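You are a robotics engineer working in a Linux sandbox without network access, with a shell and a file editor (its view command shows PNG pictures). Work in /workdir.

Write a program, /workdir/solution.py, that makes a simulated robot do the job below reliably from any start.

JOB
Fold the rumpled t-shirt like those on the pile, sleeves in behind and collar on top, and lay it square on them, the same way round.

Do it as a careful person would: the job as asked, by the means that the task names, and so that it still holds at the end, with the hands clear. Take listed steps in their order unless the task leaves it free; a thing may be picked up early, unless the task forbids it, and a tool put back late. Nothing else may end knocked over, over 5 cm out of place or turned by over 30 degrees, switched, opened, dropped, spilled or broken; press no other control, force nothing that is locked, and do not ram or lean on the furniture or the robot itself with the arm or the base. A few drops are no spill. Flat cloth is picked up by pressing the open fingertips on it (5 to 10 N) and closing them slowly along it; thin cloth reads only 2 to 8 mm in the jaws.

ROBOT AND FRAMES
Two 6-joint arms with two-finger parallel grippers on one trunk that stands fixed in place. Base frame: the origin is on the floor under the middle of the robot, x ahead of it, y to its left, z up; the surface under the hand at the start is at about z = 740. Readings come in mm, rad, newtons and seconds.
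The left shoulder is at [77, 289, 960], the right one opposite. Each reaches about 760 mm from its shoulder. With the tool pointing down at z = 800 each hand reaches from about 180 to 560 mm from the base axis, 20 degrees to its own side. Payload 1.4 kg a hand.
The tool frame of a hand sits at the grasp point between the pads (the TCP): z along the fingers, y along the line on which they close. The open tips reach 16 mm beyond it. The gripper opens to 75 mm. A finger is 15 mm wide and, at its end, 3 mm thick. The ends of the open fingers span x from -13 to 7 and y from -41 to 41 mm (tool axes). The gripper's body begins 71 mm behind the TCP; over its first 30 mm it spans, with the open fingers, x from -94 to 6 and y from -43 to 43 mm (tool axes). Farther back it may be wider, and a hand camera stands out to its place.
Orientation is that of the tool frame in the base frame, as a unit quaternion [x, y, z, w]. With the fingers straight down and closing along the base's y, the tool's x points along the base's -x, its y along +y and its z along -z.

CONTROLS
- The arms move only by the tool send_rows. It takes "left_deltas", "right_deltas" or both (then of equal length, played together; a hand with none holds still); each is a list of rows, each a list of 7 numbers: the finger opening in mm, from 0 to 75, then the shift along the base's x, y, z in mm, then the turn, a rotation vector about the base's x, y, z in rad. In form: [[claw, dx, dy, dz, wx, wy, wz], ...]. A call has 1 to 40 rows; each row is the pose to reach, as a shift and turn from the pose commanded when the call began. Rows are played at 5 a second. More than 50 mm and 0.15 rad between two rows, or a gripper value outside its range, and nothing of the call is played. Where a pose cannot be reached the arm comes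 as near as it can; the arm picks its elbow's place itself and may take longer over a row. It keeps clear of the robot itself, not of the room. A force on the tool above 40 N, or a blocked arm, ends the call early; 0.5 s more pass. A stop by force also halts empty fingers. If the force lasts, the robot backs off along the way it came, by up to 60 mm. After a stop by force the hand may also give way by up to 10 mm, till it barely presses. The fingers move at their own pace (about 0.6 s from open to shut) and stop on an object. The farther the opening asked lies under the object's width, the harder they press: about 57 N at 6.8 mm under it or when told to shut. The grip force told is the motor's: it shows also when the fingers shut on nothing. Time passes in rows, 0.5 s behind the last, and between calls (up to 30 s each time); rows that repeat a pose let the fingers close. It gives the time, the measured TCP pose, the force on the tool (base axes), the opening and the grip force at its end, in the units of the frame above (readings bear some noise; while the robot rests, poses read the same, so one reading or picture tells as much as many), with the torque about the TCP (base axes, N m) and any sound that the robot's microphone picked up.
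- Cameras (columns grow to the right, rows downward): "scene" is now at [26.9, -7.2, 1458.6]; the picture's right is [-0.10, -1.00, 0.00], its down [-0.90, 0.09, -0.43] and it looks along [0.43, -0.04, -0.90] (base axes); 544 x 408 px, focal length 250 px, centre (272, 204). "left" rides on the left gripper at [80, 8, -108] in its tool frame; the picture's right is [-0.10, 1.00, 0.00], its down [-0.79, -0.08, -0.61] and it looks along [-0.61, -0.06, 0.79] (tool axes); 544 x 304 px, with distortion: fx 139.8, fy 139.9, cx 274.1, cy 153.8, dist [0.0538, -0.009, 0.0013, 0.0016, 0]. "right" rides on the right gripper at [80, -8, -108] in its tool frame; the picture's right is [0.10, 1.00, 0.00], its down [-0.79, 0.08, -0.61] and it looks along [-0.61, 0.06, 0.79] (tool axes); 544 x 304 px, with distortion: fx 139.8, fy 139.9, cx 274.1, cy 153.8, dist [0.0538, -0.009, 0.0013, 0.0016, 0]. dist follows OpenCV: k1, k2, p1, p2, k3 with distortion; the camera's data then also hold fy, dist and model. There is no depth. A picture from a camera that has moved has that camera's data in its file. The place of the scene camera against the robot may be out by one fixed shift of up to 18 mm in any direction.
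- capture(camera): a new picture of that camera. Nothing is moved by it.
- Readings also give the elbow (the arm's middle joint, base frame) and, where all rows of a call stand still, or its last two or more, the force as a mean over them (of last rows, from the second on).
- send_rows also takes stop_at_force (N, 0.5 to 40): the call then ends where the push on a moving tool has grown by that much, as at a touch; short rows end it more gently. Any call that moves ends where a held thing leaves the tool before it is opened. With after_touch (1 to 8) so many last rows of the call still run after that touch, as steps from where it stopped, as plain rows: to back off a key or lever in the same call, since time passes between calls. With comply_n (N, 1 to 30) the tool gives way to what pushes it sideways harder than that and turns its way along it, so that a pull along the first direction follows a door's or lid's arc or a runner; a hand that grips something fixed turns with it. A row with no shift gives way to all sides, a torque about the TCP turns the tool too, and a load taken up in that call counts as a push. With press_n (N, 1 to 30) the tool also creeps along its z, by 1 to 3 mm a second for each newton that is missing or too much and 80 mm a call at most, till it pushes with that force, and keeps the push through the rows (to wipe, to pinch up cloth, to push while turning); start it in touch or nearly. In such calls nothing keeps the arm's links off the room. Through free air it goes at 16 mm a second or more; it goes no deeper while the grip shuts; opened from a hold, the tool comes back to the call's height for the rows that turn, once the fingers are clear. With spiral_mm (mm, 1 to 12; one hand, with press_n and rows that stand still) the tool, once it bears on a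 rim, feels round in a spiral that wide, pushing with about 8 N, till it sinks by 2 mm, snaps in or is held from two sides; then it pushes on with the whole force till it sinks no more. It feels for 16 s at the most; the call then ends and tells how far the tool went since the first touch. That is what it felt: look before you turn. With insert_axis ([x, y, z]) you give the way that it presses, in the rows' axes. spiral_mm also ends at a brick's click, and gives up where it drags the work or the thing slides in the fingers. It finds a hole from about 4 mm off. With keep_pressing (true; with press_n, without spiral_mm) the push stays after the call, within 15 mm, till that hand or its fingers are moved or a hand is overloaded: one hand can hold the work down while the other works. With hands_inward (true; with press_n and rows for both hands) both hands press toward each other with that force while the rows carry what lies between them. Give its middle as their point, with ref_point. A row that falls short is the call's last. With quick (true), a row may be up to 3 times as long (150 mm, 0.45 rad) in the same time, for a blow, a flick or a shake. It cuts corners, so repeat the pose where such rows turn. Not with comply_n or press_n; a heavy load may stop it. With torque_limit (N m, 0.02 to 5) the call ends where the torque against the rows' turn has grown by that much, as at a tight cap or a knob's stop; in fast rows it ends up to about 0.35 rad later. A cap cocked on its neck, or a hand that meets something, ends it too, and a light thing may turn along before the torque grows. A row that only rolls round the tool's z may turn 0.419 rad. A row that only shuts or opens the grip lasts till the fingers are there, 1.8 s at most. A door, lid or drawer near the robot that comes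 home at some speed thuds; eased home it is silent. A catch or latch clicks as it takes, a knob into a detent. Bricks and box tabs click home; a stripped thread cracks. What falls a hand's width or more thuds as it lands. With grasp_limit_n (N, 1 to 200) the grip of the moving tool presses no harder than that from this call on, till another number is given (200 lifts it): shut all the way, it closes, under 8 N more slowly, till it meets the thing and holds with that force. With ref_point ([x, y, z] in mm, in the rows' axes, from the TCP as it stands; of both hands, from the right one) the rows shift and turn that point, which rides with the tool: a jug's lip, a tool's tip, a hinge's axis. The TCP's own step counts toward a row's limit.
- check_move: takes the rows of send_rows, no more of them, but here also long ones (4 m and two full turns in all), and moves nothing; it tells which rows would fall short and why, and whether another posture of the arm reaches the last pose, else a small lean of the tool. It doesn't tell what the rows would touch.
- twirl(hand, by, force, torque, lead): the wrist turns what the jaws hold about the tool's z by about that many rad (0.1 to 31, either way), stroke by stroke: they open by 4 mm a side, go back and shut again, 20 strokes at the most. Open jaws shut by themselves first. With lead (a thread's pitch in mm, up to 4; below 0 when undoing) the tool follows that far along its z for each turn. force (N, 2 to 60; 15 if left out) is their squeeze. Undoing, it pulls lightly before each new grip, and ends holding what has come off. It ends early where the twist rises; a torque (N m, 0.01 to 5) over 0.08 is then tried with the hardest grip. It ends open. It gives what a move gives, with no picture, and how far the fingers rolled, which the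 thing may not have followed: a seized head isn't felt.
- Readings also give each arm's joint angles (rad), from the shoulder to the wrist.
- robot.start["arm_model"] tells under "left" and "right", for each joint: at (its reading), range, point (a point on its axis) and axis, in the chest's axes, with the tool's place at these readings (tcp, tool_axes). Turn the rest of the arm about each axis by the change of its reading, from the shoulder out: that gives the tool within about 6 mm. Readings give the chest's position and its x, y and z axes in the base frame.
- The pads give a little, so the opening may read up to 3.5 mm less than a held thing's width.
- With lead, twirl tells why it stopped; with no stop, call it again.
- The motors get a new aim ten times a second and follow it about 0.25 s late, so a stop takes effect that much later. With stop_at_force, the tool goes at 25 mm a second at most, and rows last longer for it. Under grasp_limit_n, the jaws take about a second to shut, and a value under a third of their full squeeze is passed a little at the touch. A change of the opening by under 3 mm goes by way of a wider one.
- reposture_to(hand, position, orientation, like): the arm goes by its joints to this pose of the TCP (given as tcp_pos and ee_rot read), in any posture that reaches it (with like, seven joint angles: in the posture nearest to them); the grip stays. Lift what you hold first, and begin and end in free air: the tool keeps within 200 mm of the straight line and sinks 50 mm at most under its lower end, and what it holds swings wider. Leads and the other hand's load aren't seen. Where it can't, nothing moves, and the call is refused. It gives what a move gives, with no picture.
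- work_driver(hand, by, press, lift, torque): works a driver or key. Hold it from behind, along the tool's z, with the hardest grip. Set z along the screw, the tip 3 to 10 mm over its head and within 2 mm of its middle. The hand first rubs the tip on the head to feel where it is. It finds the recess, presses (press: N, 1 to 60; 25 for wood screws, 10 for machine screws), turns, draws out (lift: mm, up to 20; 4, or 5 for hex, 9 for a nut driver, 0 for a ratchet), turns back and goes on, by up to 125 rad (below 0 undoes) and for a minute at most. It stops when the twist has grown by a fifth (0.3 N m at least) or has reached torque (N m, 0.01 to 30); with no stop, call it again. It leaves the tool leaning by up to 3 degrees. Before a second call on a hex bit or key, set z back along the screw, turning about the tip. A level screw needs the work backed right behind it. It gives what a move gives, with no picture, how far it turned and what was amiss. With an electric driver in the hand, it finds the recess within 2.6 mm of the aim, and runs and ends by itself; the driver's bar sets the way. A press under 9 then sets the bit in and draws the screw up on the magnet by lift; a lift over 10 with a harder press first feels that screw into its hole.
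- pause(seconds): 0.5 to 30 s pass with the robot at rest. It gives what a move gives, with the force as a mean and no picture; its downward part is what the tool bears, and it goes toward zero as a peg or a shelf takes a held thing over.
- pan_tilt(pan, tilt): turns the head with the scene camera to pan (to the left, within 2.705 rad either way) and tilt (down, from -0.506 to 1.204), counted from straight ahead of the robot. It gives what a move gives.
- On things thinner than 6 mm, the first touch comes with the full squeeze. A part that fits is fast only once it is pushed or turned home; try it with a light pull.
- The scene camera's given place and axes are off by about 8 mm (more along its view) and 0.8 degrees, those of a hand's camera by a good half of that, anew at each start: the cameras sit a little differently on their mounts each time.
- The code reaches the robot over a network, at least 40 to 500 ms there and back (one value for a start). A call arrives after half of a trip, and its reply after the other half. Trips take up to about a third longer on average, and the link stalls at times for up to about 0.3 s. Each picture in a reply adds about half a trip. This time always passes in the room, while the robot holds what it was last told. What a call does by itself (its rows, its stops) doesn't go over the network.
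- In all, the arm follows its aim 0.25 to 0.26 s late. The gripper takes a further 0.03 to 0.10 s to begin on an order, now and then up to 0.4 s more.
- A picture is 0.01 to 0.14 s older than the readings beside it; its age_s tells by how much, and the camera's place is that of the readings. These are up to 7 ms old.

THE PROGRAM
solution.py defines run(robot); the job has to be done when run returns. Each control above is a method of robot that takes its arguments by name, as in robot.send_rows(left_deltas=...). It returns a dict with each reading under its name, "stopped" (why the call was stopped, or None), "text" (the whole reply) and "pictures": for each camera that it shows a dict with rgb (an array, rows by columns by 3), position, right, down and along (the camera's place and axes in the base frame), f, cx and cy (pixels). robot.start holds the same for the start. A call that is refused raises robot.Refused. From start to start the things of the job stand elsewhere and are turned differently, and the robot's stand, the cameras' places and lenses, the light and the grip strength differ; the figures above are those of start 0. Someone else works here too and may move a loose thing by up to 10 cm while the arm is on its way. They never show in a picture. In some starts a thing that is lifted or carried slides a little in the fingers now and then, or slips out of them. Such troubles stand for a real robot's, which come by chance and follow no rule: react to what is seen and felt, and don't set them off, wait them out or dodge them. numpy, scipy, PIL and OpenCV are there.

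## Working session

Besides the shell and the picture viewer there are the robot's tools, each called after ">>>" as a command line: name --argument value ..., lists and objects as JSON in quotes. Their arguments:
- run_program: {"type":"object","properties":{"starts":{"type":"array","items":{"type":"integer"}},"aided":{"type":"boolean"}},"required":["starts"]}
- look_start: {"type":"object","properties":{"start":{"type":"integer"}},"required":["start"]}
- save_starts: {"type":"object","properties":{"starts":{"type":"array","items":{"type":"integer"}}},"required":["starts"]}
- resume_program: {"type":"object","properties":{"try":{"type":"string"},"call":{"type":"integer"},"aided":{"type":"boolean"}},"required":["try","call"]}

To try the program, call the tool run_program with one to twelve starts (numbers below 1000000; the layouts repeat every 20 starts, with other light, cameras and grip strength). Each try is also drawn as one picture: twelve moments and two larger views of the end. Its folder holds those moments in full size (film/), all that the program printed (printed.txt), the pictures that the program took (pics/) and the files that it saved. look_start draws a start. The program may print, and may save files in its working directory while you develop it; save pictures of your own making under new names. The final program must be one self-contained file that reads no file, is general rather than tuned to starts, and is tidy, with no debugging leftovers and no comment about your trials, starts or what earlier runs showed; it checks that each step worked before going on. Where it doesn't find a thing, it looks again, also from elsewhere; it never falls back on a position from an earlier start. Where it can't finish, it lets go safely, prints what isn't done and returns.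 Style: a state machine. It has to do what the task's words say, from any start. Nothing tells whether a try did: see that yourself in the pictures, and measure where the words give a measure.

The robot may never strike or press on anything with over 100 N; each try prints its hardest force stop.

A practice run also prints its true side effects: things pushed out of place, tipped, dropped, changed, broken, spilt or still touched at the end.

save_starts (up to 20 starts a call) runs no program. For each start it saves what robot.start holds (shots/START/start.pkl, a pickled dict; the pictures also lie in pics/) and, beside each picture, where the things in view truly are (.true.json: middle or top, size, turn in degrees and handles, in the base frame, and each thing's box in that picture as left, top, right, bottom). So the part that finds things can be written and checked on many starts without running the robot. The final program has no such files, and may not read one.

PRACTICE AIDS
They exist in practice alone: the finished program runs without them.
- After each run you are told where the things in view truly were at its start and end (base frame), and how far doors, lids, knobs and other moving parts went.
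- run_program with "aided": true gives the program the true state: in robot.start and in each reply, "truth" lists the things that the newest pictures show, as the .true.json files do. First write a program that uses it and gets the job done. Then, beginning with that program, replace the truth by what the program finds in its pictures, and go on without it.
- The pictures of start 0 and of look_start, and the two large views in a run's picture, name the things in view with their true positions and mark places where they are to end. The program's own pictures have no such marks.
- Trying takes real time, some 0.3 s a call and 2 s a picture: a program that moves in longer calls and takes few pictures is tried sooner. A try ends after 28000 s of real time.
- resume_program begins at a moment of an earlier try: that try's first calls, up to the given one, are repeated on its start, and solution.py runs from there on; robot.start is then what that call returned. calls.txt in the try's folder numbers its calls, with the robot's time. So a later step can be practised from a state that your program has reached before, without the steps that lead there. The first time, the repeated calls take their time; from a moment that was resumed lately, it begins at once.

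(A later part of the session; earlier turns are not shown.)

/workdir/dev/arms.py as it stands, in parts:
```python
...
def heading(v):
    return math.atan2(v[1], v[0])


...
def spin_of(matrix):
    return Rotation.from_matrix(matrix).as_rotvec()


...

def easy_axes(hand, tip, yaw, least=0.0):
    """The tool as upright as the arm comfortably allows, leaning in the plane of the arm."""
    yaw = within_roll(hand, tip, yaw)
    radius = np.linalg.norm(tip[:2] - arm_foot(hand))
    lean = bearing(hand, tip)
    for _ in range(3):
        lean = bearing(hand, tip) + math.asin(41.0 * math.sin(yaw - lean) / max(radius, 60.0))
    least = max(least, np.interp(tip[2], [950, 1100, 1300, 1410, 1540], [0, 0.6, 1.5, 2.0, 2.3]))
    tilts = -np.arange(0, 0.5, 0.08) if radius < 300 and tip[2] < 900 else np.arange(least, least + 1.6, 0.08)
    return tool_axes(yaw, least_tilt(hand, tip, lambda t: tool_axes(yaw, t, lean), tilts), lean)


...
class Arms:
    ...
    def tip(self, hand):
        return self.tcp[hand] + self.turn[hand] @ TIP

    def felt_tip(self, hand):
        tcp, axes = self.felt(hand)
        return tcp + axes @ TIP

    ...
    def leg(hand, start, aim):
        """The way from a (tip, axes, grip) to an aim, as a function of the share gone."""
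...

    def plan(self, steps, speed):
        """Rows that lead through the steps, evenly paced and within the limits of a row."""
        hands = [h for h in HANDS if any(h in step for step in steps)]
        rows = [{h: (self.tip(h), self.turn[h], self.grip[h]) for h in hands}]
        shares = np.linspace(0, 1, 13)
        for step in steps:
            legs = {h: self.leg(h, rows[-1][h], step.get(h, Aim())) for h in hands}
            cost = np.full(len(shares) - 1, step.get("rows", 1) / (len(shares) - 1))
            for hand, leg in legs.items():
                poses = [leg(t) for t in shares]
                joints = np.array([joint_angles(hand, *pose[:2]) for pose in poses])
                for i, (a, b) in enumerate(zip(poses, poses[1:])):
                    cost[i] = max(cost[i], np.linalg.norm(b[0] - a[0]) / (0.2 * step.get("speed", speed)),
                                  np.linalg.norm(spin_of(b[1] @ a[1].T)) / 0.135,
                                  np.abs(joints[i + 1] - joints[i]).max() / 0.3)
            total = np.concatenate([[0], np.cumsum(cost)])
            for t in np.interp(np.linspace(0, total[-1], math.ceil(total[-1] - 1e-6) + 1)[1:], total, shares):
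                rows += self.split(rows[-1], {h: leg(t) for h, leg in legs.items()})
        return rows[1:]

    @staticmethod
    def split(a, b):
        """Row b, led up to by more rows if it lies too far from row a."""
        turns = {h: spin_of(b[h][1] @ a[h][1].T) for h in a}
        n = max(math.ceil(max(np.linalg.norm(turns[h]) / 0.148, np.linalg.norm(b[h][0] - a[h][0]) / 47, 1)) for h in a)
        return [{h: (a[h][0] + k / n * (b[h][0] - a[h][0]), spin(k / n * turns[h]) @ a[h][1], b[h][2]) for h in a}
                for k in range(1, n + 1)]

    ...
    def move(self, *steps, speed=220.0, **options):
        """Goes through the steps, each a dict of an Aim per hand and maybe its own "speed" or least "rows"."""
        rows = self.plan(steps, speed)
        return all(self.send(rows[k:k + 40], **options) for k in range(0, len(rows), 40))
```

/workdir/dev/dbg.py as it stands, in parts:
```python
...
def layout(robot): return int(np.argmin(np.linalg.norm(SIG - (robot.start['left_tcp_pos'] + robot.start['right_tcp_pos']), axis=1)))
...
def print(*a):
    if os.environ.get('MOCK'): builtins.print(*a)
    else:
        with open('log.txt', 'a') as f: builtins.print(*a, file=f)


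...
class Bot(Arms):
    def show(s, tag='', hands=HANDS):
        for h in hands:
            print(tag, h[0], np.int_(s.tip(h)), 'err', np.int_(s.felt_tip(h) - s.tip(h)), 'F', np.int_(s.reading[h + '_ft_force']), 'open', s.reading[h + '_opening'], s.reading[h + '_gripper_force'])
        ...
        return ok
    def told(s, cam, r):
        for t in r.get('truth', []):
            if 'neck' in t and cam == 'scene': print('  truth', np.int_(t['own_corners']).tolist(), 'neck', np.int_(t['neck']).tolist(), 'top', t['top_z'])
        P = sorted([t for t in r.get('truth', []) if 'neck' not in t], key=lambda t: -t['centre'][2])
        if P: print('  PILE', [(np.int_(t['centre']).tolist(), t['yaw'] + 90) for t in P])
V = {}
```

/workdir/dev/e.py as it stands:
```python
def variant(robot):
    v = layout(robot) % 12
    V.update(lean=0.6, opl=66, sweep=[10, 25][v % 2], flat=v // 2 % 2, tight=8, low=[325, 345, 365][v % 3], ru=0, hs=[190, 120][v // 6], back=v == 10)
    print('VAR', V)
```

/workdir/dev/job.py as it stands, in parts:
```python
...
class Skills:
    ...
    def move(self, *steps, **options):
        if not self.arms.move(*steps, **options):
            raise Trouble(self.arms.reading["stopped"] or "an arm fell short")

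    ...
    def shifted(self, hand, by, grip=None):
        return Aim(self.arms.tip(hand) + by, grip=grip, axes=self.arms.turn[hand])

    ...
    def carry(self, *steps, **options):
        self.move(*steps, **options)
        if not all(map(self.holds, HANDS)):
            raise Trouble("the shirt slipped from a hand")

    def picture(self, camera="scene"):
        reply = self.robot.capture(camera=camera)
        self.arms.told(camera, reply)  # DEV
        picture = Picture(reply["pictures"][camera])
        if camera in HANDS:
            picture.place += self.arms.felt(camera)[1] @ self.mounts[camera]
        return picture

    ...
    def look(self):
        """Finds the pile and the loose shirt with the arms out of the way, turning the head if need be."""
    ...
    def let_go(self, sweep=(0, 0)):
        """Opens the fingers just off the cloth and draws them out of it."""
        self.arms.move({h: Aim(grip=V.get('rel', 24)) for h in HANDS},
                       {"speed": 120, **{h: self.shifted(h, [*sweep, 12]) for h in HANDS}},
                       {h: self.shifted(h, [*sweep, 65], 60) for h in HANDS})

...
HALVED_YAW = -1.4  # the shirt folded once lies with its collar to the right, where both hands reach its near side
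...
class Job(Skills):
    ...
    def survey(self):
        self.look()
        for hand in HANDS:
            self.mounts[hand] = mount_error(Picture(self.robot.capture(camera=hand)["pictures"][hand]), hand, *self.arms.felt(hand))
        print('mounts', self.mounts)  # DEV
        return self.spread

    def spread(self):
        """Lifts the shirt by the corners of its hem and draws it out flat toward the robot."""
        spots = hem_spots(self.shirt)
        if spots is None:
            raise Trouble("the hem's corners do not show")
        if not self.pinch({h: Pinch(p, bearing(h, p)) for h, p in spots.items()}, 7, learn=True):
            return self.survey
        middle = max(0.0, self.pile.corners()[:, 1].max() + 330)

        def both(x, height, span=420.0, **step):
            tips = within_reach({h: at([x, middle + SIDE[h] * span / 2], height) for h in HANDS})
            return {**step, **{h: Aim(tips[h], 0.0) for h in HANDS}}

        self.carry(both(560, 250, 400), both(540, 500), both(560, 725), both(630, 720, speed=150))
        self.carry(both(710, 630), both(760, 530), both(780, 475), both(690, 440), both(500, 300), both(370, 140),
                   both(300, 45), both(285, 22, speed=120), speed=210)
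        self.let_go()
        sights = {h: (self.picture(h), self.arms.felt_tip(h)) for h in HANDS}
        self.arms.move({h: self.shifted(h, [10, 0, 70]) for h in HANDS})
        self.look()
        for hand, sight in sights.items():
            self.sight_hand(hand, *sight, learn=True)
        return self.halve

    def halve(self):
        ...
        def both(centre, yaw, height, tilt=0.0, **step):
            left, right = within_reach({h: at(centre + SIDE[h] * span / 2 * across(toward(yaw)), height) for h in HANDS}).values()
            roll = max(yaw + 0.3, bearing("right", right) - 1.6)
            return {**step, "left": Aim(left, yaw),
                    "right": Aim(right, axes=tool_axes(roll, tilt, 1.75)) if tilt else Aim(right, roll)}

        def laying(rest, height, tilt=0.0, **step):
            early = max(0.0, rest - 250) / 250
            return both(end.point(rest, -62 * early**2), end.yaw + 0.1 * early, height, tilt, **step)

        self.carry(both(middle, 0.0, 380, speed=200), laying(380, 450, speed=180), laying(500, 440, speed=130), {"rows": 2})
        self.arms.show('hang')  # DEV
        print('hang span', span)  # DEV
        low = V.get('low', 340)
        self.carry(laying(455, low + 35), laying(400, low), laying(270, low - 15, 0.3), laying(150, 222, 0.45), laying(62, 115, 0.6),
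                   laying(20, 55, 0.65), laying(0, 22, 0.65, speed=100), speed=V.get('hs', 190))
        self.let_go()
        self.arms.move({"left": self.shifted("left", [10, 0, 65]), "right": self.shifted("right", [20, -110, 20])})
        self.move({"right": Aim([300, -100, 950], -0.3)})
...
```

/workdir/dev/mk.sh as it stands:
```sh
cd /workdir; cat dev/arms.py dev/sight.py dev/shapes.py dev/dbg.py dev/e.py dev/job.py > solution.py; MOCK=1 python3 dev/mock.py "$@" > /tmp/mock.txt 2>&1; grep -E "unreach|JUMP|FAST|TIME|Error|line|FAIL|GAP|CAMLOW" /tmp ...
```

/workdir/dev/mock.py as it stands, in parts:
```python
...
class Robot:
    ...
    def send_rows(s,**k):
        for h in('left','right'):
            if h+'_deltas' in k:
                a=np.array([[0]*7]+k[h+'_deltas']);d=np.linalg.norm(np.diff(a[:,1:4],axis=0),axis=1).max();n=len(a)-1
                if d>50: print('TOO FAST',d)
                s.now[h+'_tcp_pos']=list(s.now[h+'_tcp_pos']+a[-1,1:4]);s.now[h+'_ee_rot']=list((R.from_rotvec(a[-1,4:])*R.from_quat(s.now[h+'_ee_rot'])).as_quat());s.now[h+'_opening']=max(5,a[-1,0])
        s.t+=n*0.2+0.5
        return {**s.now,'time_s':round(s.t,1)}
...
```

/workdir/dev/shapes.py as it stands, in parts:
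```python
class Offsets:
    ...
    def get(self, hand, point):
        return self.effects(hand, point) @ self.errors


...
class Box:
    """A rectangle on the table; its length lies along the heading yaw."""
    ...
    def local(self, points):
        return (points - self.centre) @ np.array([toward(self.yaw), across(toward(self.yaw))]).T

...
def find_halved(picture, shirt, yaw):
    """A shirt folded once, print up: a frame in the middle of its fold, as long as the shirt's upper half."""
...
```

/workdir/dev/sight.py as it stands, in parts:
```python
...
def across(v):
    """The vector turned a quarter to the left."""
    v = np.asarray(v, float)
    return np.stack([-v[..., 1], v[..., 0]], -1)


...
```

View /workdir/view/waist.png

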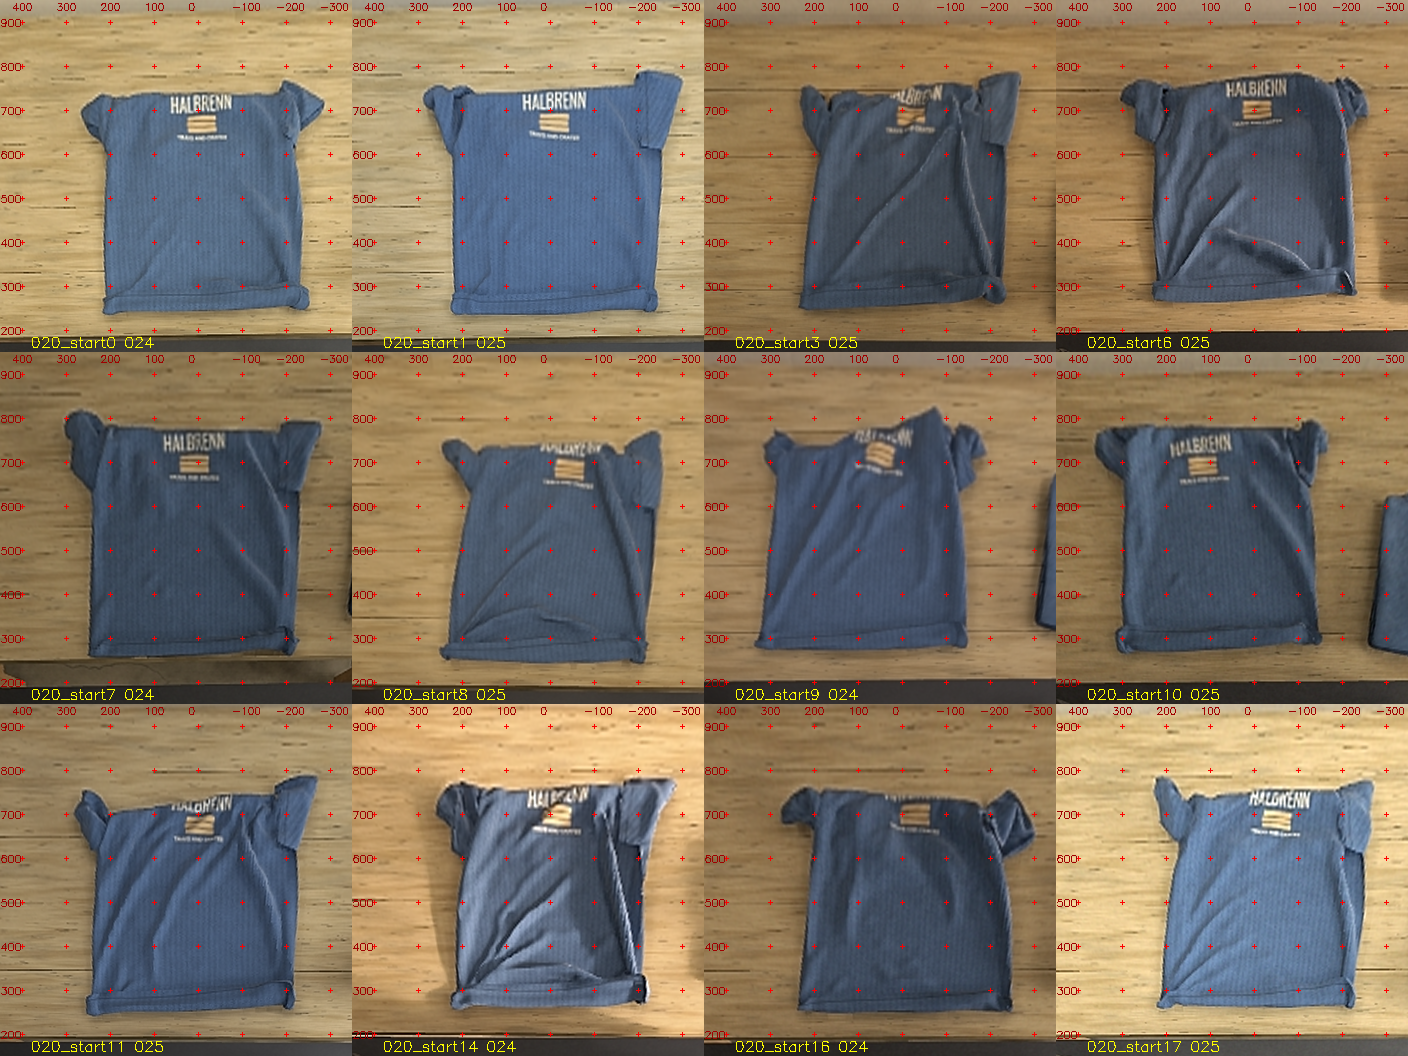

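```bash
cd /workdir && grep -l quick dev/*.py runs/*/calls.txt 2>/dev/null | head; grep -n -A22 "def halve" dev/job019.py | tail -12; grep -n "laying(" dev/job019.py dev/job018.py; ls runs | cut -c1-3 | uniq -c | tr '\n' ' '; ls runs/020_start0; cat dev/stage.py; cat dev/sum.sh; cat dev/vis.py | head -40
```

```text
218-            left, right = within_reach({h: at(centre + SIDE[h] * span / 2 * across(toward(yaw)), height) for h in HANDS}).values()
219-            roll = max(yaw + 0.3, bearing("right", right) - 1.6)
220-            return {**step, "left": Aim(left, yaw),
221-                    "right": Aim(right, axes=tool_axes(roll, tilt, 1.75)) if tilt else Aim(right, roll)}
222-
223-        def laying(left, height, tilt=0.0, **step):
224-            return both(end.point(left * V.get('trav', 1), 0), end.yaw, height, tilt, **step)
225-
226-        self.carry(both(middle, 0.0, 360, speed=200), laying(385, 440, speed=180), {"rows": 2})
227-        self.arms.show('hang')  # DEV
228-        print('hang span', span)  # DEV
229-        self.carry(laying(335, 385), laying(258, 325, 0.3), laying(148, 222, 0.45), laying(62, 115, 0.6), laying(20, 55, 0.6),
dev/job019.py:223:        def laying(left, height, tilt=0.0, **step):
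dev/job019.py:226:        self.carry(both(middle, 0.0, 360, speed=200), laying(385, 440, speed=180), {"rows": 2})
dev/job019.py:229:        self.carry(laying(335, 385), laying(258, 325, 0.3), laying(148, 222, 0.45), laying(62, 115, 0.6), laying(20, 55, 0.6),
dev/job019.py:230:                   laying(0, 22, 0.6, speed=100), speed=190)
      1 002       1 003       1 004       4 005       7 006      12 007      12 008       8 009       6 010      12 011       4 012      12 013      12 014      12 015       8 016      12 017      12 018      12 019      12 020 calls.txt
film
film.png
log.txt
pics
printed.txt
solution.py
# stage.py RUN what [-k starts]: plan views of the picture taken at a stage (by the PIC lines of the log)
import sys;sys.path.insert(0,'/workdir/dev')
from vis import *
import re
run,what=sys.argv[1:3];ks=sys.argv[3].split(',') if len(sys.argv)>3 else None;ims=[]
for d in sorted(glob.glob(f'/workdir/runs/{run}_*'),key=lambda p:int(p.split('start')[-1])):
    if ks and d.split('start')[-1] not in ks: continue
    ps=sorted(glob.glob(d+'/pics/*_scene.png'));i=0;hits=[]
    for l in open(d+'/log.txt'):
        if l.startswith('  truth') or l.startswith('  pic'): i+=1
        if l.startswith(what): hits.append(i)
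    r,z,s={'waist':((150,950,-350,450),742,0.44),'halved':((150,850,-200,500),745,0.5)}.get(what,((240,780,-610,-70),800,0.65))
    for i in hits if len(sys.argv)>4 else hits[-1:]:
        im=ortho(load(ps[i]),z=z,xr=r[:2],yr=r[2:],s=s);cv2.putText(im,os.path.basename(d)+' '+os.path.basename(ps[i])[:3],(30,im.shape[0]-5),0,0.5,(0,255,255));ims.append(im)
cv2.imwrite(f'/workdir/view/{what}.png',tile(ims,4))
for d in $(ls -d /workdir/runs/$1_* | sort -V); do echo -n "${d##*start}: "; grep -E "$2" $d/log.txt | sed -E 's/(\.[0-9]{2})[0-9]+/\1/g; s/np.float64//g; s/array//g; s/ +/ /g' | cut -c1-${3:-170} | paste -s -d'|'; done; date
import json,sys,glob,os,numpy as np,cv2
def load(path):
    c=json.load(open(path[:-4]+'.json'))
    for k in ('position','right','down','along','dist'):
        if k in c: c[k]=np.array(c[k],float)
    c['rgb']=cv2.imread(path)[:,:,::-1].copy()
    return c
def project(c,P):
    d=np.asarray(P,float)-c['position'];z=d@c['along'];z=np.where(z>1,z,np.nan)
    x=d@c['right']/z;y=d@c['down']/z
    if 'dist' in c:
        k1,k2,p1,p2,k3=c['dist'];r2=x*x+y*y;r2=np.where(r2<5.5,r2,np.nan);g=1+k1*r2+k2*r2*r2+k3*r2**3
        x,y=x*g+2*p1*x*y+p2*(r2+2*x*x),y*g+p1*(r2+2*y*y)+2*p2*x*y
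    return np.stack([c['cx']+c['f']*x,c['cy']+c.get('fy',c['f'])*y],-1)
def ortho(c,z=742,xr=(100,1000),yr=(-850,850),s=1.0,grid=True):
    xs=np.arange(xr[1],xr[0],-1/s);ys=np.arange(yr[1],yr[0],-1/s)
    X,Y=np.meshgrid(xs,ys,indexing='ij')
    uv=np.nan_to_num(project(c,np.stack([X,Y,np.full_like(X,z)],-1)),nan=-99).astype(np.float32)-0.5
    im=cv2.remap(c['rgb'],uv[...,0],uv[...,1],cv2.INTER_CUBIC)[:,:,::-1].copy()
    if grid:
        for x in range(-200,1200,100):
            for y in range(-1000,1000,100):
                p=(int((yr[1]-y)*s),int((xr[1]-x)*s));cv2.drawMarker(im,p,(0,0,255),cv2.MARKER_CROSS,5)
            cv2.putText(im,str(x),(0,int((xr[1]-x)*s)+4),0,0.35,(0,0,160))
        for y in range(-1000,1000,100): cv2.putText(im,str(y),(int((yr[1]-y)*s)-10,10),0,0.33,(0,0,160))
    return im
def tile(ims,n):
    h=max(i.shape[0] for i in ims);w=max(i.shape[1] for i in ims)
    W=np.zeros((h*((len(ims)+n-1)//n),w*min(n,len(ims)),3),np.uint8)
    for j,i in enumerate(ims): W[h*(j//n):h*(j//n)+i.shape[0],w*(j%n):w*(j%n)+i.shape[1]]=i
    return W
```

```bash
cd /workdir && cp dev/job.py dev/job020.py && python3 - <<'E'
import re
a=open('dev/arms.py').read()
a=a.replace("def plan(self, steps, speed):","def plan(self, steps, speed, stride):")
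a=a.replace("np.linalg.norm(spin_of(b[1] @ a[1].T)) / 0.135,","np.linalg.norm(spin_of(b[1] @ a[1].T)) / (0.135 * stride),")
a=a.replace("np.abs(joints[i + 1] - joints[i]).max() / 0.3)","np.abs(joints[i + 1] - joints[i]).max() / (0.3 * stride))")
a=a.replace("{h: leg(t) for h, leg in legs.items()})\n        return rows[1:]","{h: leg(t) for h, leg in legs.items()}, stride)\n        return rows[1:]")
a=a.replace("def split(a, b):","def split(a, b, stride):")
a=a.replace("np.linalg.norm(b[h][0] - a[h][0]) / 47, 1)) for h in a)","np.linalg.norm(b[h][0] - a[h][0]) / 47, 1) / stride) for h in a)")
a=a.replace("rows = self.plan(steps, speed)","rows = self.plan(steps, speed, 3 if options.get(\"quick\") else 1)")
open('dev/arms.py','w').write(a)
j=open('dev/job.py').read()
i=j.index("        self.carry(both(middle, 0.0, 380, speed=200)");k=j.index("        self.let_go()\n        self.arms.move({\"left\": self.shifted(\"left\", [10, 0, 65])")
j=j[:i]+'''        def note(tag):
            self.picture()
            t = self.arms.truth
            l, r = self.arms.felt_tip('left'), self.arms.felt_tip('right')
            f = Box((l + r)[:2] / 2, heading(-across((l - r)[:2])), 0, 0)
            if t: print(tag, 'span', int(np.linalg.norm(l - r)), 'neck', np.int_([*f.local(np.array(t['neck'][:2])), t['neck'][2] - 740]), 'corners', *[np.int_([*f.local(np.array(c[:2])), c[2] - 740]) for c in t['own_corners']])

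        span0 = span
        for w in range(0, V['w'] + 1, 15):
            span = span0 + w
            self.carry(both(middle, 0.0, 470, speed=200), {"rows": 2})
            self.arms.show('wide')
            note(f'WIDE {w} {int(span)}')
        for c in range(5):
            kind = 'ABCDE'[(V['p'] + c * V['k']) % 5]
            up = [laying(120, 250, 0.4)] if c else []
            last = [laying(20, 50, 0.65), laying(0, 22, 0.65, speed=100)]
            if kind in 'ABE':
                self.carry(*up, laying(330, 490), laying(500, 500), {"rows": 2}, speed=220)
                if c < 2: note('HANG')
                self.carry(*{'A': [laying(480, 420), laying(240, 221, 0.4)],
                             'B': [laying(470, 400), laying(390, 300), laying(280, 270, 0.3), laying(160, 190, 0.45), laying(65, 100, 0.6)],
                             'E': [laying(480, 420), laying(170, 110, 0.5)]}[kind], *last, speed=220)
            else:
                self.carry(*up, laying(330 if kind == 'C' else 260, 490), speed=220)
                self.carry(laying(480, 460), laying(440, 360), laying(230, 215, 0.4), *last, speed=235 if kind == 'C' else 500, **({'quick': True} if kind == 'D' else {}))
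            note('LAID ' + kind)
'''+j[k:]
j=j.replace("        self.look()\n        return self.fetch_pile","        self.look()\n        find_halved(self.view, self.shirt, HALVED_YAW); return None\n        return self.fetch_pile")
open('dev/job.py','w').write(j)
d=open('dev/dbg.py').read()
d=d.replace("    def told(s, cam, r):\n","    def told(s, cam, r):\n        s.truth = next((t for t in r.get('truth', []) if 'neck' in t), None)\n        if cam == 'scene' and not s.truth: print('  pic')\n")
open('dev/dbg.py','w').write(d)
open('dev/e.py','w').write('''def variant(robot):
    v = layout(robot) % 12
    V.update(w=[0, 15, 30, 45][v % 4], p=v % 5, k=1 + v // 5)
    print('VAR', V)
''')
m=open('dev/mock.py').read()
m=m.replace("if d>50:","if d>(150 if k.get('quick') else 50):")
open('dev/mock.py','w').write(m)
E
sh dev/mk.sh 16 3
```

```text
  CAMLOW left 754 [673.4  84.4 749. ]
  CAMLOW left 767 [673.4  84.4 775. ]
  GAP 13 [2 1 9] [657.4 274.5 876. ] [265.2 206.9 876. ]
  JUMP left [ 657.7 -130.4 1200. ] [  4.4  11.8  -3.5 -24.3   0.    6. ]
  JUMP right [258.4 246.3 790. ] [  4.5  11.4  -2.2 -20.8  -1.9   3.5]
  GAP 12 [3 1 9] [647.2 333.6 827. ] [255. 266. 827.]
TIME 94.69999999999997
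  JUMP left [ 719.9  -51.  1076.9] [-2.  -8.2  3.2 22.4 -0.  -2.7]
  JUMP right [236.2 242.5 790. ] [  4.4  11.3  -1.1 -22.5  -1.8   3.6]
  unreachable right [ 210.8 -218.1 1237.6] -1.7 [-165.1  -36.   108.5  185.5   90.6 -110.1]
  unreachable right [ 210.8 -218.2 1237.6] -1.71 [-165.1  -38.2  118.3  186.1   90.5 -110.1]
  unreachable right [ 210.7 -218.4 1237.7] -1.48 [-165.1  -40.7  127.8 -172.8   90.5 -110. ]
  unreachable right [ 210.6 -218.6 1237.7] -1.45 [-165.2  -43.5  137.1 -171.1   90.5 -110. ]
  unreachable right [ 210.5 -218.7 1237.7] -1.4 [-165.5  -47.   146.1 -168.4   90.7 -109.9]
  unreachable right [ 210.5 -218.9 1237.7] -1.17 [ 149.2  -54.2  157.5 -155.   129.1  -83.6]
  unreachable right [ 210.4 -219.1 1237.7] -0.13 [ 15.6 -95.2 159.9 -11.6  90.3  69.6]
  unreachable right [ 210.3 -219.2 1237.7] -0.11 [ 15.3 -94.3 168.1 -28.8  90.1  69.7]
  unreachable right [ 210.2 -219.4 1237.7] -0.0 [ 15.2 -85.8 175.4 -52.8  90.   69.7]
  unreachable right [ 209.5 -220.9 1237.8] -0.0 [ 14.8 -86.8 175.3 -51.8  90.   69.4]
  unreachable right [ 208.8 -222.4 1237.9] -0.0 [ 14.4 -87.7 175.2 -50.8  90.   69.1]
  unreachable right [ 208.1 -223.9 1237.9] -0.01 [ 13.9 -88.6 175.1 -49.8  90.   68.8]
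  unreachable right [ 207.4 -225.4 1238. ] -0.02 [ 13.5 -79.6 178.5 -66.8  90.   68.4]
  unreachable right [ 206.7 -226.9 1238.1] -0.02 [ 13.1 -80.7 178.4 -65.6  90.   68.1]
  unreachable right [ 206.  -228.4 1238.2] -0.02 [ 12.6 -81.9 178.4 -64.4  90.   67.7]
  unreachable right [ 205.3 -229.9 1238.3] -0.02 [ 12.2 -83.  178.3 -63.2  90.   67.4]
  unreachable right [ 204.6 -231.4 1238.3] -0.02 [ 11.8 -84.2 178.2 -62.   90.   67. ]
  GAP 22 [2 1 9] [696.3 281.2 876. ] [243. 203. 876.]
  unreachable right [ 199.4 -242.5 1238.9] -0.03 [  8.3 -79.2 180.7 -74.3  90.   64.2]
  unreachable right [ 194.3 -253.3 1239.5] -0.03 [  4.7 -88.1 180.  -64.7  90.1  61. ]
  unreachable right [ 189.5 -263.5 1240. ] -0.04 [  0.9 -80.2 182.5 -79.9  90.1  57.8]
  unreachable right [ 201.9 -257.1 1217.6] -0.05 [  3.  -89.9 184.3 -66.3  90.1  60.2]
  unreachable right [ 208.2 -253.8 1206.4] -0.13 [  4.  -95.3 185.  -58.6  90.1  61.3]
  unreachable right [ 208.2 -253.8 1206.3] -0.39 [   4.1 -110.3  177.2  -27.9   90.1   61.2]
  unreachable right [ 208.3 -253.8 1206.3] -0.4 [   4.9 -110.8  169.2  -11.4   90.8   60.7]
  unreachable right [ 208.3 -253.8 1206.2] -1.49 [-176.6  -47.3  165.8 -173.4   90.4 -118.3]
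  unreachable right [ 208.3 -253.8 1206.2] -1.55 [-176.4  -43.7  157.6 -176.7   90.2 -118.5]
  unreachable right [ 208.3 -253.7 1206.1] -1.58 [-176.3  -41.3  149.2 -178.6   90.2 -118.6]
  unreachable right [ 208.4 -253.7 1206.1] -1.6 [-176.3  -39.5  140.7 -179.9   90.2 -118.6]
  unreachable right [ 208.4 -253.7 1206. ] -1.62 [-176.3  -38.1  132.1 -180.6   90.2 -118.6]
  unreachable right [ 208.4 -253.7 1206. ] -1.59 [-176.3  -36.8  123.4  178.9   90.2 -118.6]
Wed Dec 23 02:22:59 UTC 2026
```

```bash
cd /workdir && python3 - <<'E'
a=open('dev/arms.py').read()
a=a.replace("def easy_axes(hand, tip, yaw, least=0.0):","def easy_axes(hand, tip, yaw):")
a=a.replace("least = max(least, np.interp(tip[2], [950, 1100, 1300, 1410, 1540], [0, 0.6, 1.5, 2.0, 2.3]))","least = min(np.interp(tip[2], [950, 1100, 1300, 1410, 1540], [0, 0.6, 1.5, 2.0, 2.3]), (radius - 100) / 110)")
open('dev/arms.py','w').write(a)
j=open('dev/job.py').read()
j=j.replace("end.yaw + 0.1 * early","end.yaw + 0.2 * early").replace("laying(500, 500)","laying(490, 490)").replace("laying(480, 420)","laying(470, 420)").replace("laying(470, 400)","laying(460, 400)")
open('dev/job.py','w').write(j)
E
sh dev/mk.sh 16 3 14 | head -20
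```

```text
  CAMLOW left 754 [673.4  84.4 749. ]
  CAMLOW left 767 [673.4  84.4 775. ]
  GAP 13 [2 1 9] [657.4 274.5 876. ] [265.2 206.9 876. ]
  JUMP left [ 667.6 -113.  1200. ] [  4.   11.   -2.  -24.9   0.    7.2]
  JUMP right [258.4 246.3 790. ] [  4.5  11.4  -2.2 -20.8  -1.9   3.5]
  GAP 12 [3 1 9] [647.2 333.6 827. ] [255. 266. 827.]
TIME 93.49999999999999
  JUMP left [ 719.7   -8.5 1053.9] [-3.7 -4.3 -0.1 23.6  0.  -6.5]
  JUMP right [236.2 242.5 790. ] [  4.4  11.3  -1.1 -22.5  -1.8   3.6]
  GAP 22 [2 1 9] [696.3 281.2 876. ] [243. 203. 876.]
  GAP 20 [3 0 9] [686.1 340.4 827. ] [232.8 262.2 827. ]
TIME 99.2
  CAMLOW left 776 [636.4  85.4 749. ]
  GAP 18 [2 1 9] [670.2 276.7 876. ] [250.4 204.3 876. ]
  JUMP left [ 672.5 -108.3 1200. ] [  4.2  10.5  -3.4 -21.1   0.    7.4]
  JUMP right [243.6 243.7 790. ] [  4.4  11.2  -1.3 -22.2  -1.8   3.6]
  GAP 19 [3 1 9] [660.  335.9 827. ] [240.2 263.5 827. ]
TIME 95.3
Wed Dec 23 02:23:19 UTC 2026
```

>>> run_program --starts '[0,1,14,3,16,17,6,7,8,9,10,11]' --aided true

```text
start 0: the program ran to its end; ended at 130 s after 52 calls; force stops 0; side effects: none; picture: runs/021_start0/film.png
truly, at the start (base frame, mm): blue t-shirt middle [454.0, 0.0, 753.0], its own corners (two of the hem, then the upper outer ends) [[685.0, 111.0, 742.0], [616.0, -321.0, 742.0], [287.0, -79.0, 741.0], [340.0, -78.0, 751.0]], the middle of its top edge [347.0, 169.0, 747.0], 46% lying open
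truly, at the end (base frame, mm): blue t-shirt middle [469.0, 156.0, 749.0], its own corners (two of the hem, then the upper outer ends) [[624.0, 130.0, 741.0], [271.0, -6.0, 742.0], [281.0, 45.0, 749.0], [681.0, 164.0, 741.0]], the middle of its top edge [509.0, -29.0, 742.0], 46% lying open; folded blue t-shirt middle [506.0, -534.0, 769.0], turned -92.0 degrees; folded blue t-shirt middle [511.0, -545.0, 749.0], turned -95.0 degrees

start 1: the program ran to its end; ended at 135 s after 52 calls; force stops 0; side effects: none; picture: runs/021_start1/film.png
truly, at the start (base frame, mm): blue t-shirt middle [454.0, 5.0, 753.0], its own corners (two of the hem, then the upper outer ends) [[681.0, 125.0, 742.0], [627.0, -310.0, 742.0], [290.0, -80.0, 741.0], [342.0, -77.0, 751.0]], the middle of its top edge [340.0, 170.0, 747.0], 46% lying open
truly, at the end (base frame, mm): blue t-shirt middle [486.0, 169.0, 751.0], its own corners (two of the hem, then the upper outer ends) [[647.0, 124.0, 742.0], [296.0, -15.0, 749.0], [316.0, 24.0, 762.0], [696.0, 173.0, 741.0]], the middle of its top edge [555.0, 19.0, 751.0], 42% lying open; folded blue t-shirt middle [446.0, -553.0, 769.0], turned -94.0 degrees; folded blue t-shirt middle [451.0, -566.0, 749.0], turned -96.0 degrees

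start 14: the program ran to its end; ended at 136 s after 53 calls; force stops 0; side effects: none; picture: runs/021_start14/film.png
truly, at the start (base frame, mm): blue t-shirt middle [411.0, 14.0, 753.0], its own corners (two of the hem, then the upper outer ends) [[651.0, 105.0, 742.0], [544.0, -320.0, 742.0], [237.0, -50.0, 741.0], [290.0, -54.0, 751.0]], the middle of its top edge [318.0, 191.0, 747.0], 46% lying open
truly, at the end (base frame, mm): blue t-shirt middle [468.0, 170.0, 750.0], its own corners (two of the hem, then the upper outer ends) [[678.0, 105.0, 741.0], [275.0, -26.0, 747.0], [304.0, 73.0, 745.0], [683.0, 182.0, 741.0]], the middle of its top edge [506.0, -4.0, 751.0], 44% lying open; folded blue t-shirt middle [469.0, -559.0, 769.0], turned -88.0 degrees; folded blue t-shirt middle [475.0, -565.0, 749.0], turned -90.0 degrees

start 3: the program ran to its end; ended at 143 s after 56 calls; force stops 0; side effects: none; picture: runs/021_start3/film.png
truly, at the start (base frame, mm): blue t-shirt middle [385.0, 79.0, 753.0], its own corners (two of the hem, then the upper outer ends) [[630.0, 154.0, 742.0], [496.0, -263.0, 742.0], [208.0, 26.0, 741.0], [260.0, 20.0, 751.0]], the middle of its top edge [304.0, 262.0, 747.0], 46% lying open; folded blue t-shirt middle [393.0, -491.0, 769.0], turned -93.0 degrees
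truly, at the end (base frame, mm): blue t-shirt middle [466.0, 159.0, 750.0], its own corners (two of the hem, then the upper outer ends) [[654.0, 71.0, 741.0], [263.0, -20.0, 751.0], [306.0, 54.0, 748.0], [680.0, 174.0, 741.0]], the middle of its top edge [516.0, -35.0, 742.0], 45% lying open; folded blue t-shirt middle [393.0, -491.0, 769.0], turned -93.0 degrees; folded blue t-shirt middle [398.0, -503.0, 749.0], turned -95.0 degrees

start 16: the program ran to its end; ended at 115 s after 51 calls; force stops 0; side effects: none; picture: runs/021_start16/film.png
truly, at the start (base frame, mm): blue t-shirt middle [448.0, 31.0, 753.0], its own corners (two of the hem, then the upper outer ends) [[671.0, 158.0, 742.0], [631.0, -278.0, 742.0], [286.0, -59.0, 741.0], [339.0, -54.0, 751.0]], the middle of its top edge [329.0, 192.0, 747.0], 46% lying open
truly, at the end (base frame, mm): blue t-shirt middle [475.0, 175.0, 749.0], its own corners (two of the hem, then the upper outer ends) [[720.0, 66.0, 742.0], [281.0, -21.0, 752.0], [295.0, 51.0, 758.0], [693.0, 202.0, 750.0]], the middle of its top edge [528.0, 16.0, 747.0], 46% lying open; folded blue t-shirt middle [455.0, -525.0, 769.0], turned -94.0 degrees; folded blue t-shirt middle [460.0, -538.0, 749.0], turned -96.0 degrees

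start 17: the program ran to its end; ended at 114 s after 56 calls; force stops 0; side effects: none; picture: runs/021_start17/film.png
truly, at the start (base frame, mm): blue t-shirt middle [453.0, 25.0, 753.0], its own corners (two of the hem, then the upper outer ends) [[698.0, 103.0, 742.0], [569.0, -316.0, 742.0], [277.0, -30.0, 741.0], [329.0, -37.0, 751.0]], the middle of its top edge [370.0, 207.0, 747.0], 46% lying open
truly, at the end (base frame, mm): blue t-shirt middle [478.0, 176.0, 748.0], its own corners (two of the hem, then the upper outer ends) [[716.0, 104.0, 742.0], [279.0, -16.0, 754.0], [291.0, 54.0, 745.0], [708.0, 172.0, 745.0]], the middle of its top edge [520.0, -4.0, 742.0], 45% lying open; folded blue t-shirt middle [422.0, -514.0, 769.0], turned -89.0 degrees; folded blue t-shirt middle [428.0, -522.0, 749.0], turned -92.0 degrees

start 6: the program ran to its end; ended at 31 s after 15 calls; force stops 0; side effects: work shirt is still touched; picture: runs/021_start6/film.png
truly, at the start (base frame, mm): blue t-shirt middle [374.0, 7.0, 753.0], its own corners (two of the hem, then the upper outer ends) [[605.0, 119.0, 742.0], [537.0, -314.0, 742.0], [207.0, -73.0, 741.0], [260.0, -71.0, 751.0]], the middle of its top edge [266.0, 175.0, 747.0], 46% lying open; folded blue t-shirt middle [422.0, -524.0, 769.0], turned -87.0 degrees; folded blue t-shirt middle [427.0, -530.0, 749.0], turned -90.0 degrees
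truly, at the end (base frame, mm): blue t-shirt middle [740.0, -180.0, 920.0], its own corners (two of the hem, then the upper outer ends) [[728.0, -73.0, 927.0], [752.0, -211.0, 1319.0], [784.0, -246.0, 779.0], [727.0, 23.0, 746.0]], the middle of its top edge [683.0, -189.0, 747.0], 14% lying open

start 7: the program ran to its end; ended at 122 s after 56 calls; force stops 0; side effects: none; picture: runs/021_start7/film.png
truly, at the start (base frame, mm): blue t-shirt middle [475.0, 52.0, 753.0], its own corners (two of the hem, then the upper outer ends) [[710.0, 153.0, 742.0], [624.0, -276.0, 742.0], [305.0, -21.0, 741.0], [357.0, -22.0, 751.0]], the middle of its top edge [374.0, 224.0, 747.0], 45% lying open
truly, at the end (base frame, mm): blue t-shirt middle [482.0, 176.0, 748.0], its own corners (two of the hem, then the upper outer ends) [[688.0, 118.0, 742.0], [301.0, 0.0, 753.0], [242.0, 62.0, 689.0], [717.0, 187.0, 741.0]], the middle of its top edge [536.0, -1.0, 742.0], 47% lying open; folded blue t-shirt middle [488.0, -488.0, 769.0], turned -97.0 degrees; folded blue t-shirt middle [491.0, -500.0, 749.0], turned -100.0 degrees

start 8: the program ran to its end; ended at 130 s after 50 calls; force stops 0; side effects: none; picture: runs/021_start8/film.png
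truly, at the start (base frame, mm): blue t-shirt middle [445.0, 0.0, 753.0], its own corners (two of the hem, then the upper outer ends) [[680.0, 104.0, 742.0], [597.0, -326.0, 742.0], [276.0, -74.0, 741.0], [328.0, -74.0, 751.0]], the middle of its top edge [343.0, 172.0, 747.0], 45% lying open
truly, at the end (base frame, mm): blue t-shirt middle [458.0, 173.0, 750.0], its own corners (two of the hem, then the upper outer ends) [[684.0, 97.0, 751.0], [268.0, -13.0, 748.0], [333.0, 70.0, 774.0], [699.0, 158.0, 741.0]], the middle of its top edge [472.0, 7.0, 744.0], 43% lying open; folded blue t-shirt middle [467.0, -541.0, 769.0], turned -92.0 degrees; folded blue t-shirt middle [472.0, -553.0, 749.0], turned -95.0 degrees

start 9: the program ran to its end; ended at 119 s after 54 calls; force stops 0; side effects: none; picture: runs/021_start9/film.png
truly, at the start (base frame, mm): blue t-shirt middle [395.0, 51.0, 753.0], its own corners (two of the hem, then the upper outer ends) [[626.0, 163.0, 742.0], [557.0, -270.0, 742.0], [228.0, -28.0, 741.0], [281.0, -27.0, 751.0]], the middle of its top edge [287.0, 220.0, 747.0], 46% lying open
truly, at the end (base frame, mm): blue t-shirt middle [441.0, 171.0, 750.0], its own corners (two of the hem, then the upper outer ends) [[644.0, 79.0, 742.0], [263.0, -8.0, 742.0], [333.0, 91.0, 746.0], [717.0, 157.0, 764.0]], the middle of its top edge [468.0, -2.0, 744.0], 42% lying open; folded blue t-shirt middle [462.0, -475.0, 769.0], turned -96.0 degrees; folded blue t-shirt middle [466.0, -488.0, 749.0], turned -99.0 degrees

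start 10: the program ran to its end; ended at 148 s after 54 calls; force stops 0; side effects: none; picture: runs/021_start10/film.png
truly, at the start (base frame, mm): blue t-shirt middle [377.0, 112.0, 753.0], its own corners (two of the hem, then the upper outer ends) [[596.0, 245.0, 742.0], [569.0, -192.0, 742.0], [218.0, 16.0, 741.0], [270.0, 23.0, 751.0]], the middle of its top edge [253.0, 269.0, 747.0], 45% lying open; folded blue t-shirt middle [419.0, -412.0, 769.0], turned -96.0 degrees
truly, at the end (base frame, mm): blue t-shirt middle [478.0, 167.0, 748.0], its own corners (two of the hem, then the upper outer ends) [[712.0, 85.0, 744.0], [278.0, -43.0, 742.0], [282.0, 26.0, 753.0], [690.0, 190.0, 755.0]], the middle of its top edge [541.0, 1.0, 744.0], 45% lying open; folded blue t-shirt middle [419.0, -412.0, 769.0], turned -96.0 degrees; folded blue t-shirt middle [423.0, -425.0, 749.0], turned -99.0 degrees

start 11: the program ran to its end; ended at 136 s after 58 calls; force stops 0; side effects: none; picture: runs/021_start11/film.png
truly, at the start (base frame, mm): blue t-shirt middle [431.0, 34.0, 753.0], its own corners (two of the hem, then the upper outer ends) [[674.0, 115.0, 742.0], [550.0, -306.0, 742.0], [255.0, -23.0, 741.0], [307.0, -28.0, 751.0]], the middle of its top edge [346.0, 215.0, 747.0], 46% lying open; folded blue t-shirt middle [467.0, -554.0, 769.0], turned -89.0 degrees; folded blue t-shirt middle [473.0, -562.0, 749.0], turned -92.0 degrees
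truly, at the end (base frame, mm): blue t-shirt middle [474.0, 186.0, 748.0], its own corners (two of the hem, then the upper outer ends) [[714.0, 72.0, 742.0], [278.0, -21.0, 742.0], [245.0, 54.0, 748.0], [700.0, 205.0, 742.0]], the middle of its top edge [522.0, 31.0, 747.0], 47% lying open; folded blue t-shirt middle [467.0, -554.0, 769.0], turned -89.0 degrees; folded blue t-shirt middle [473.0, -562.0, 749.0], turned -92.0 degrees
```

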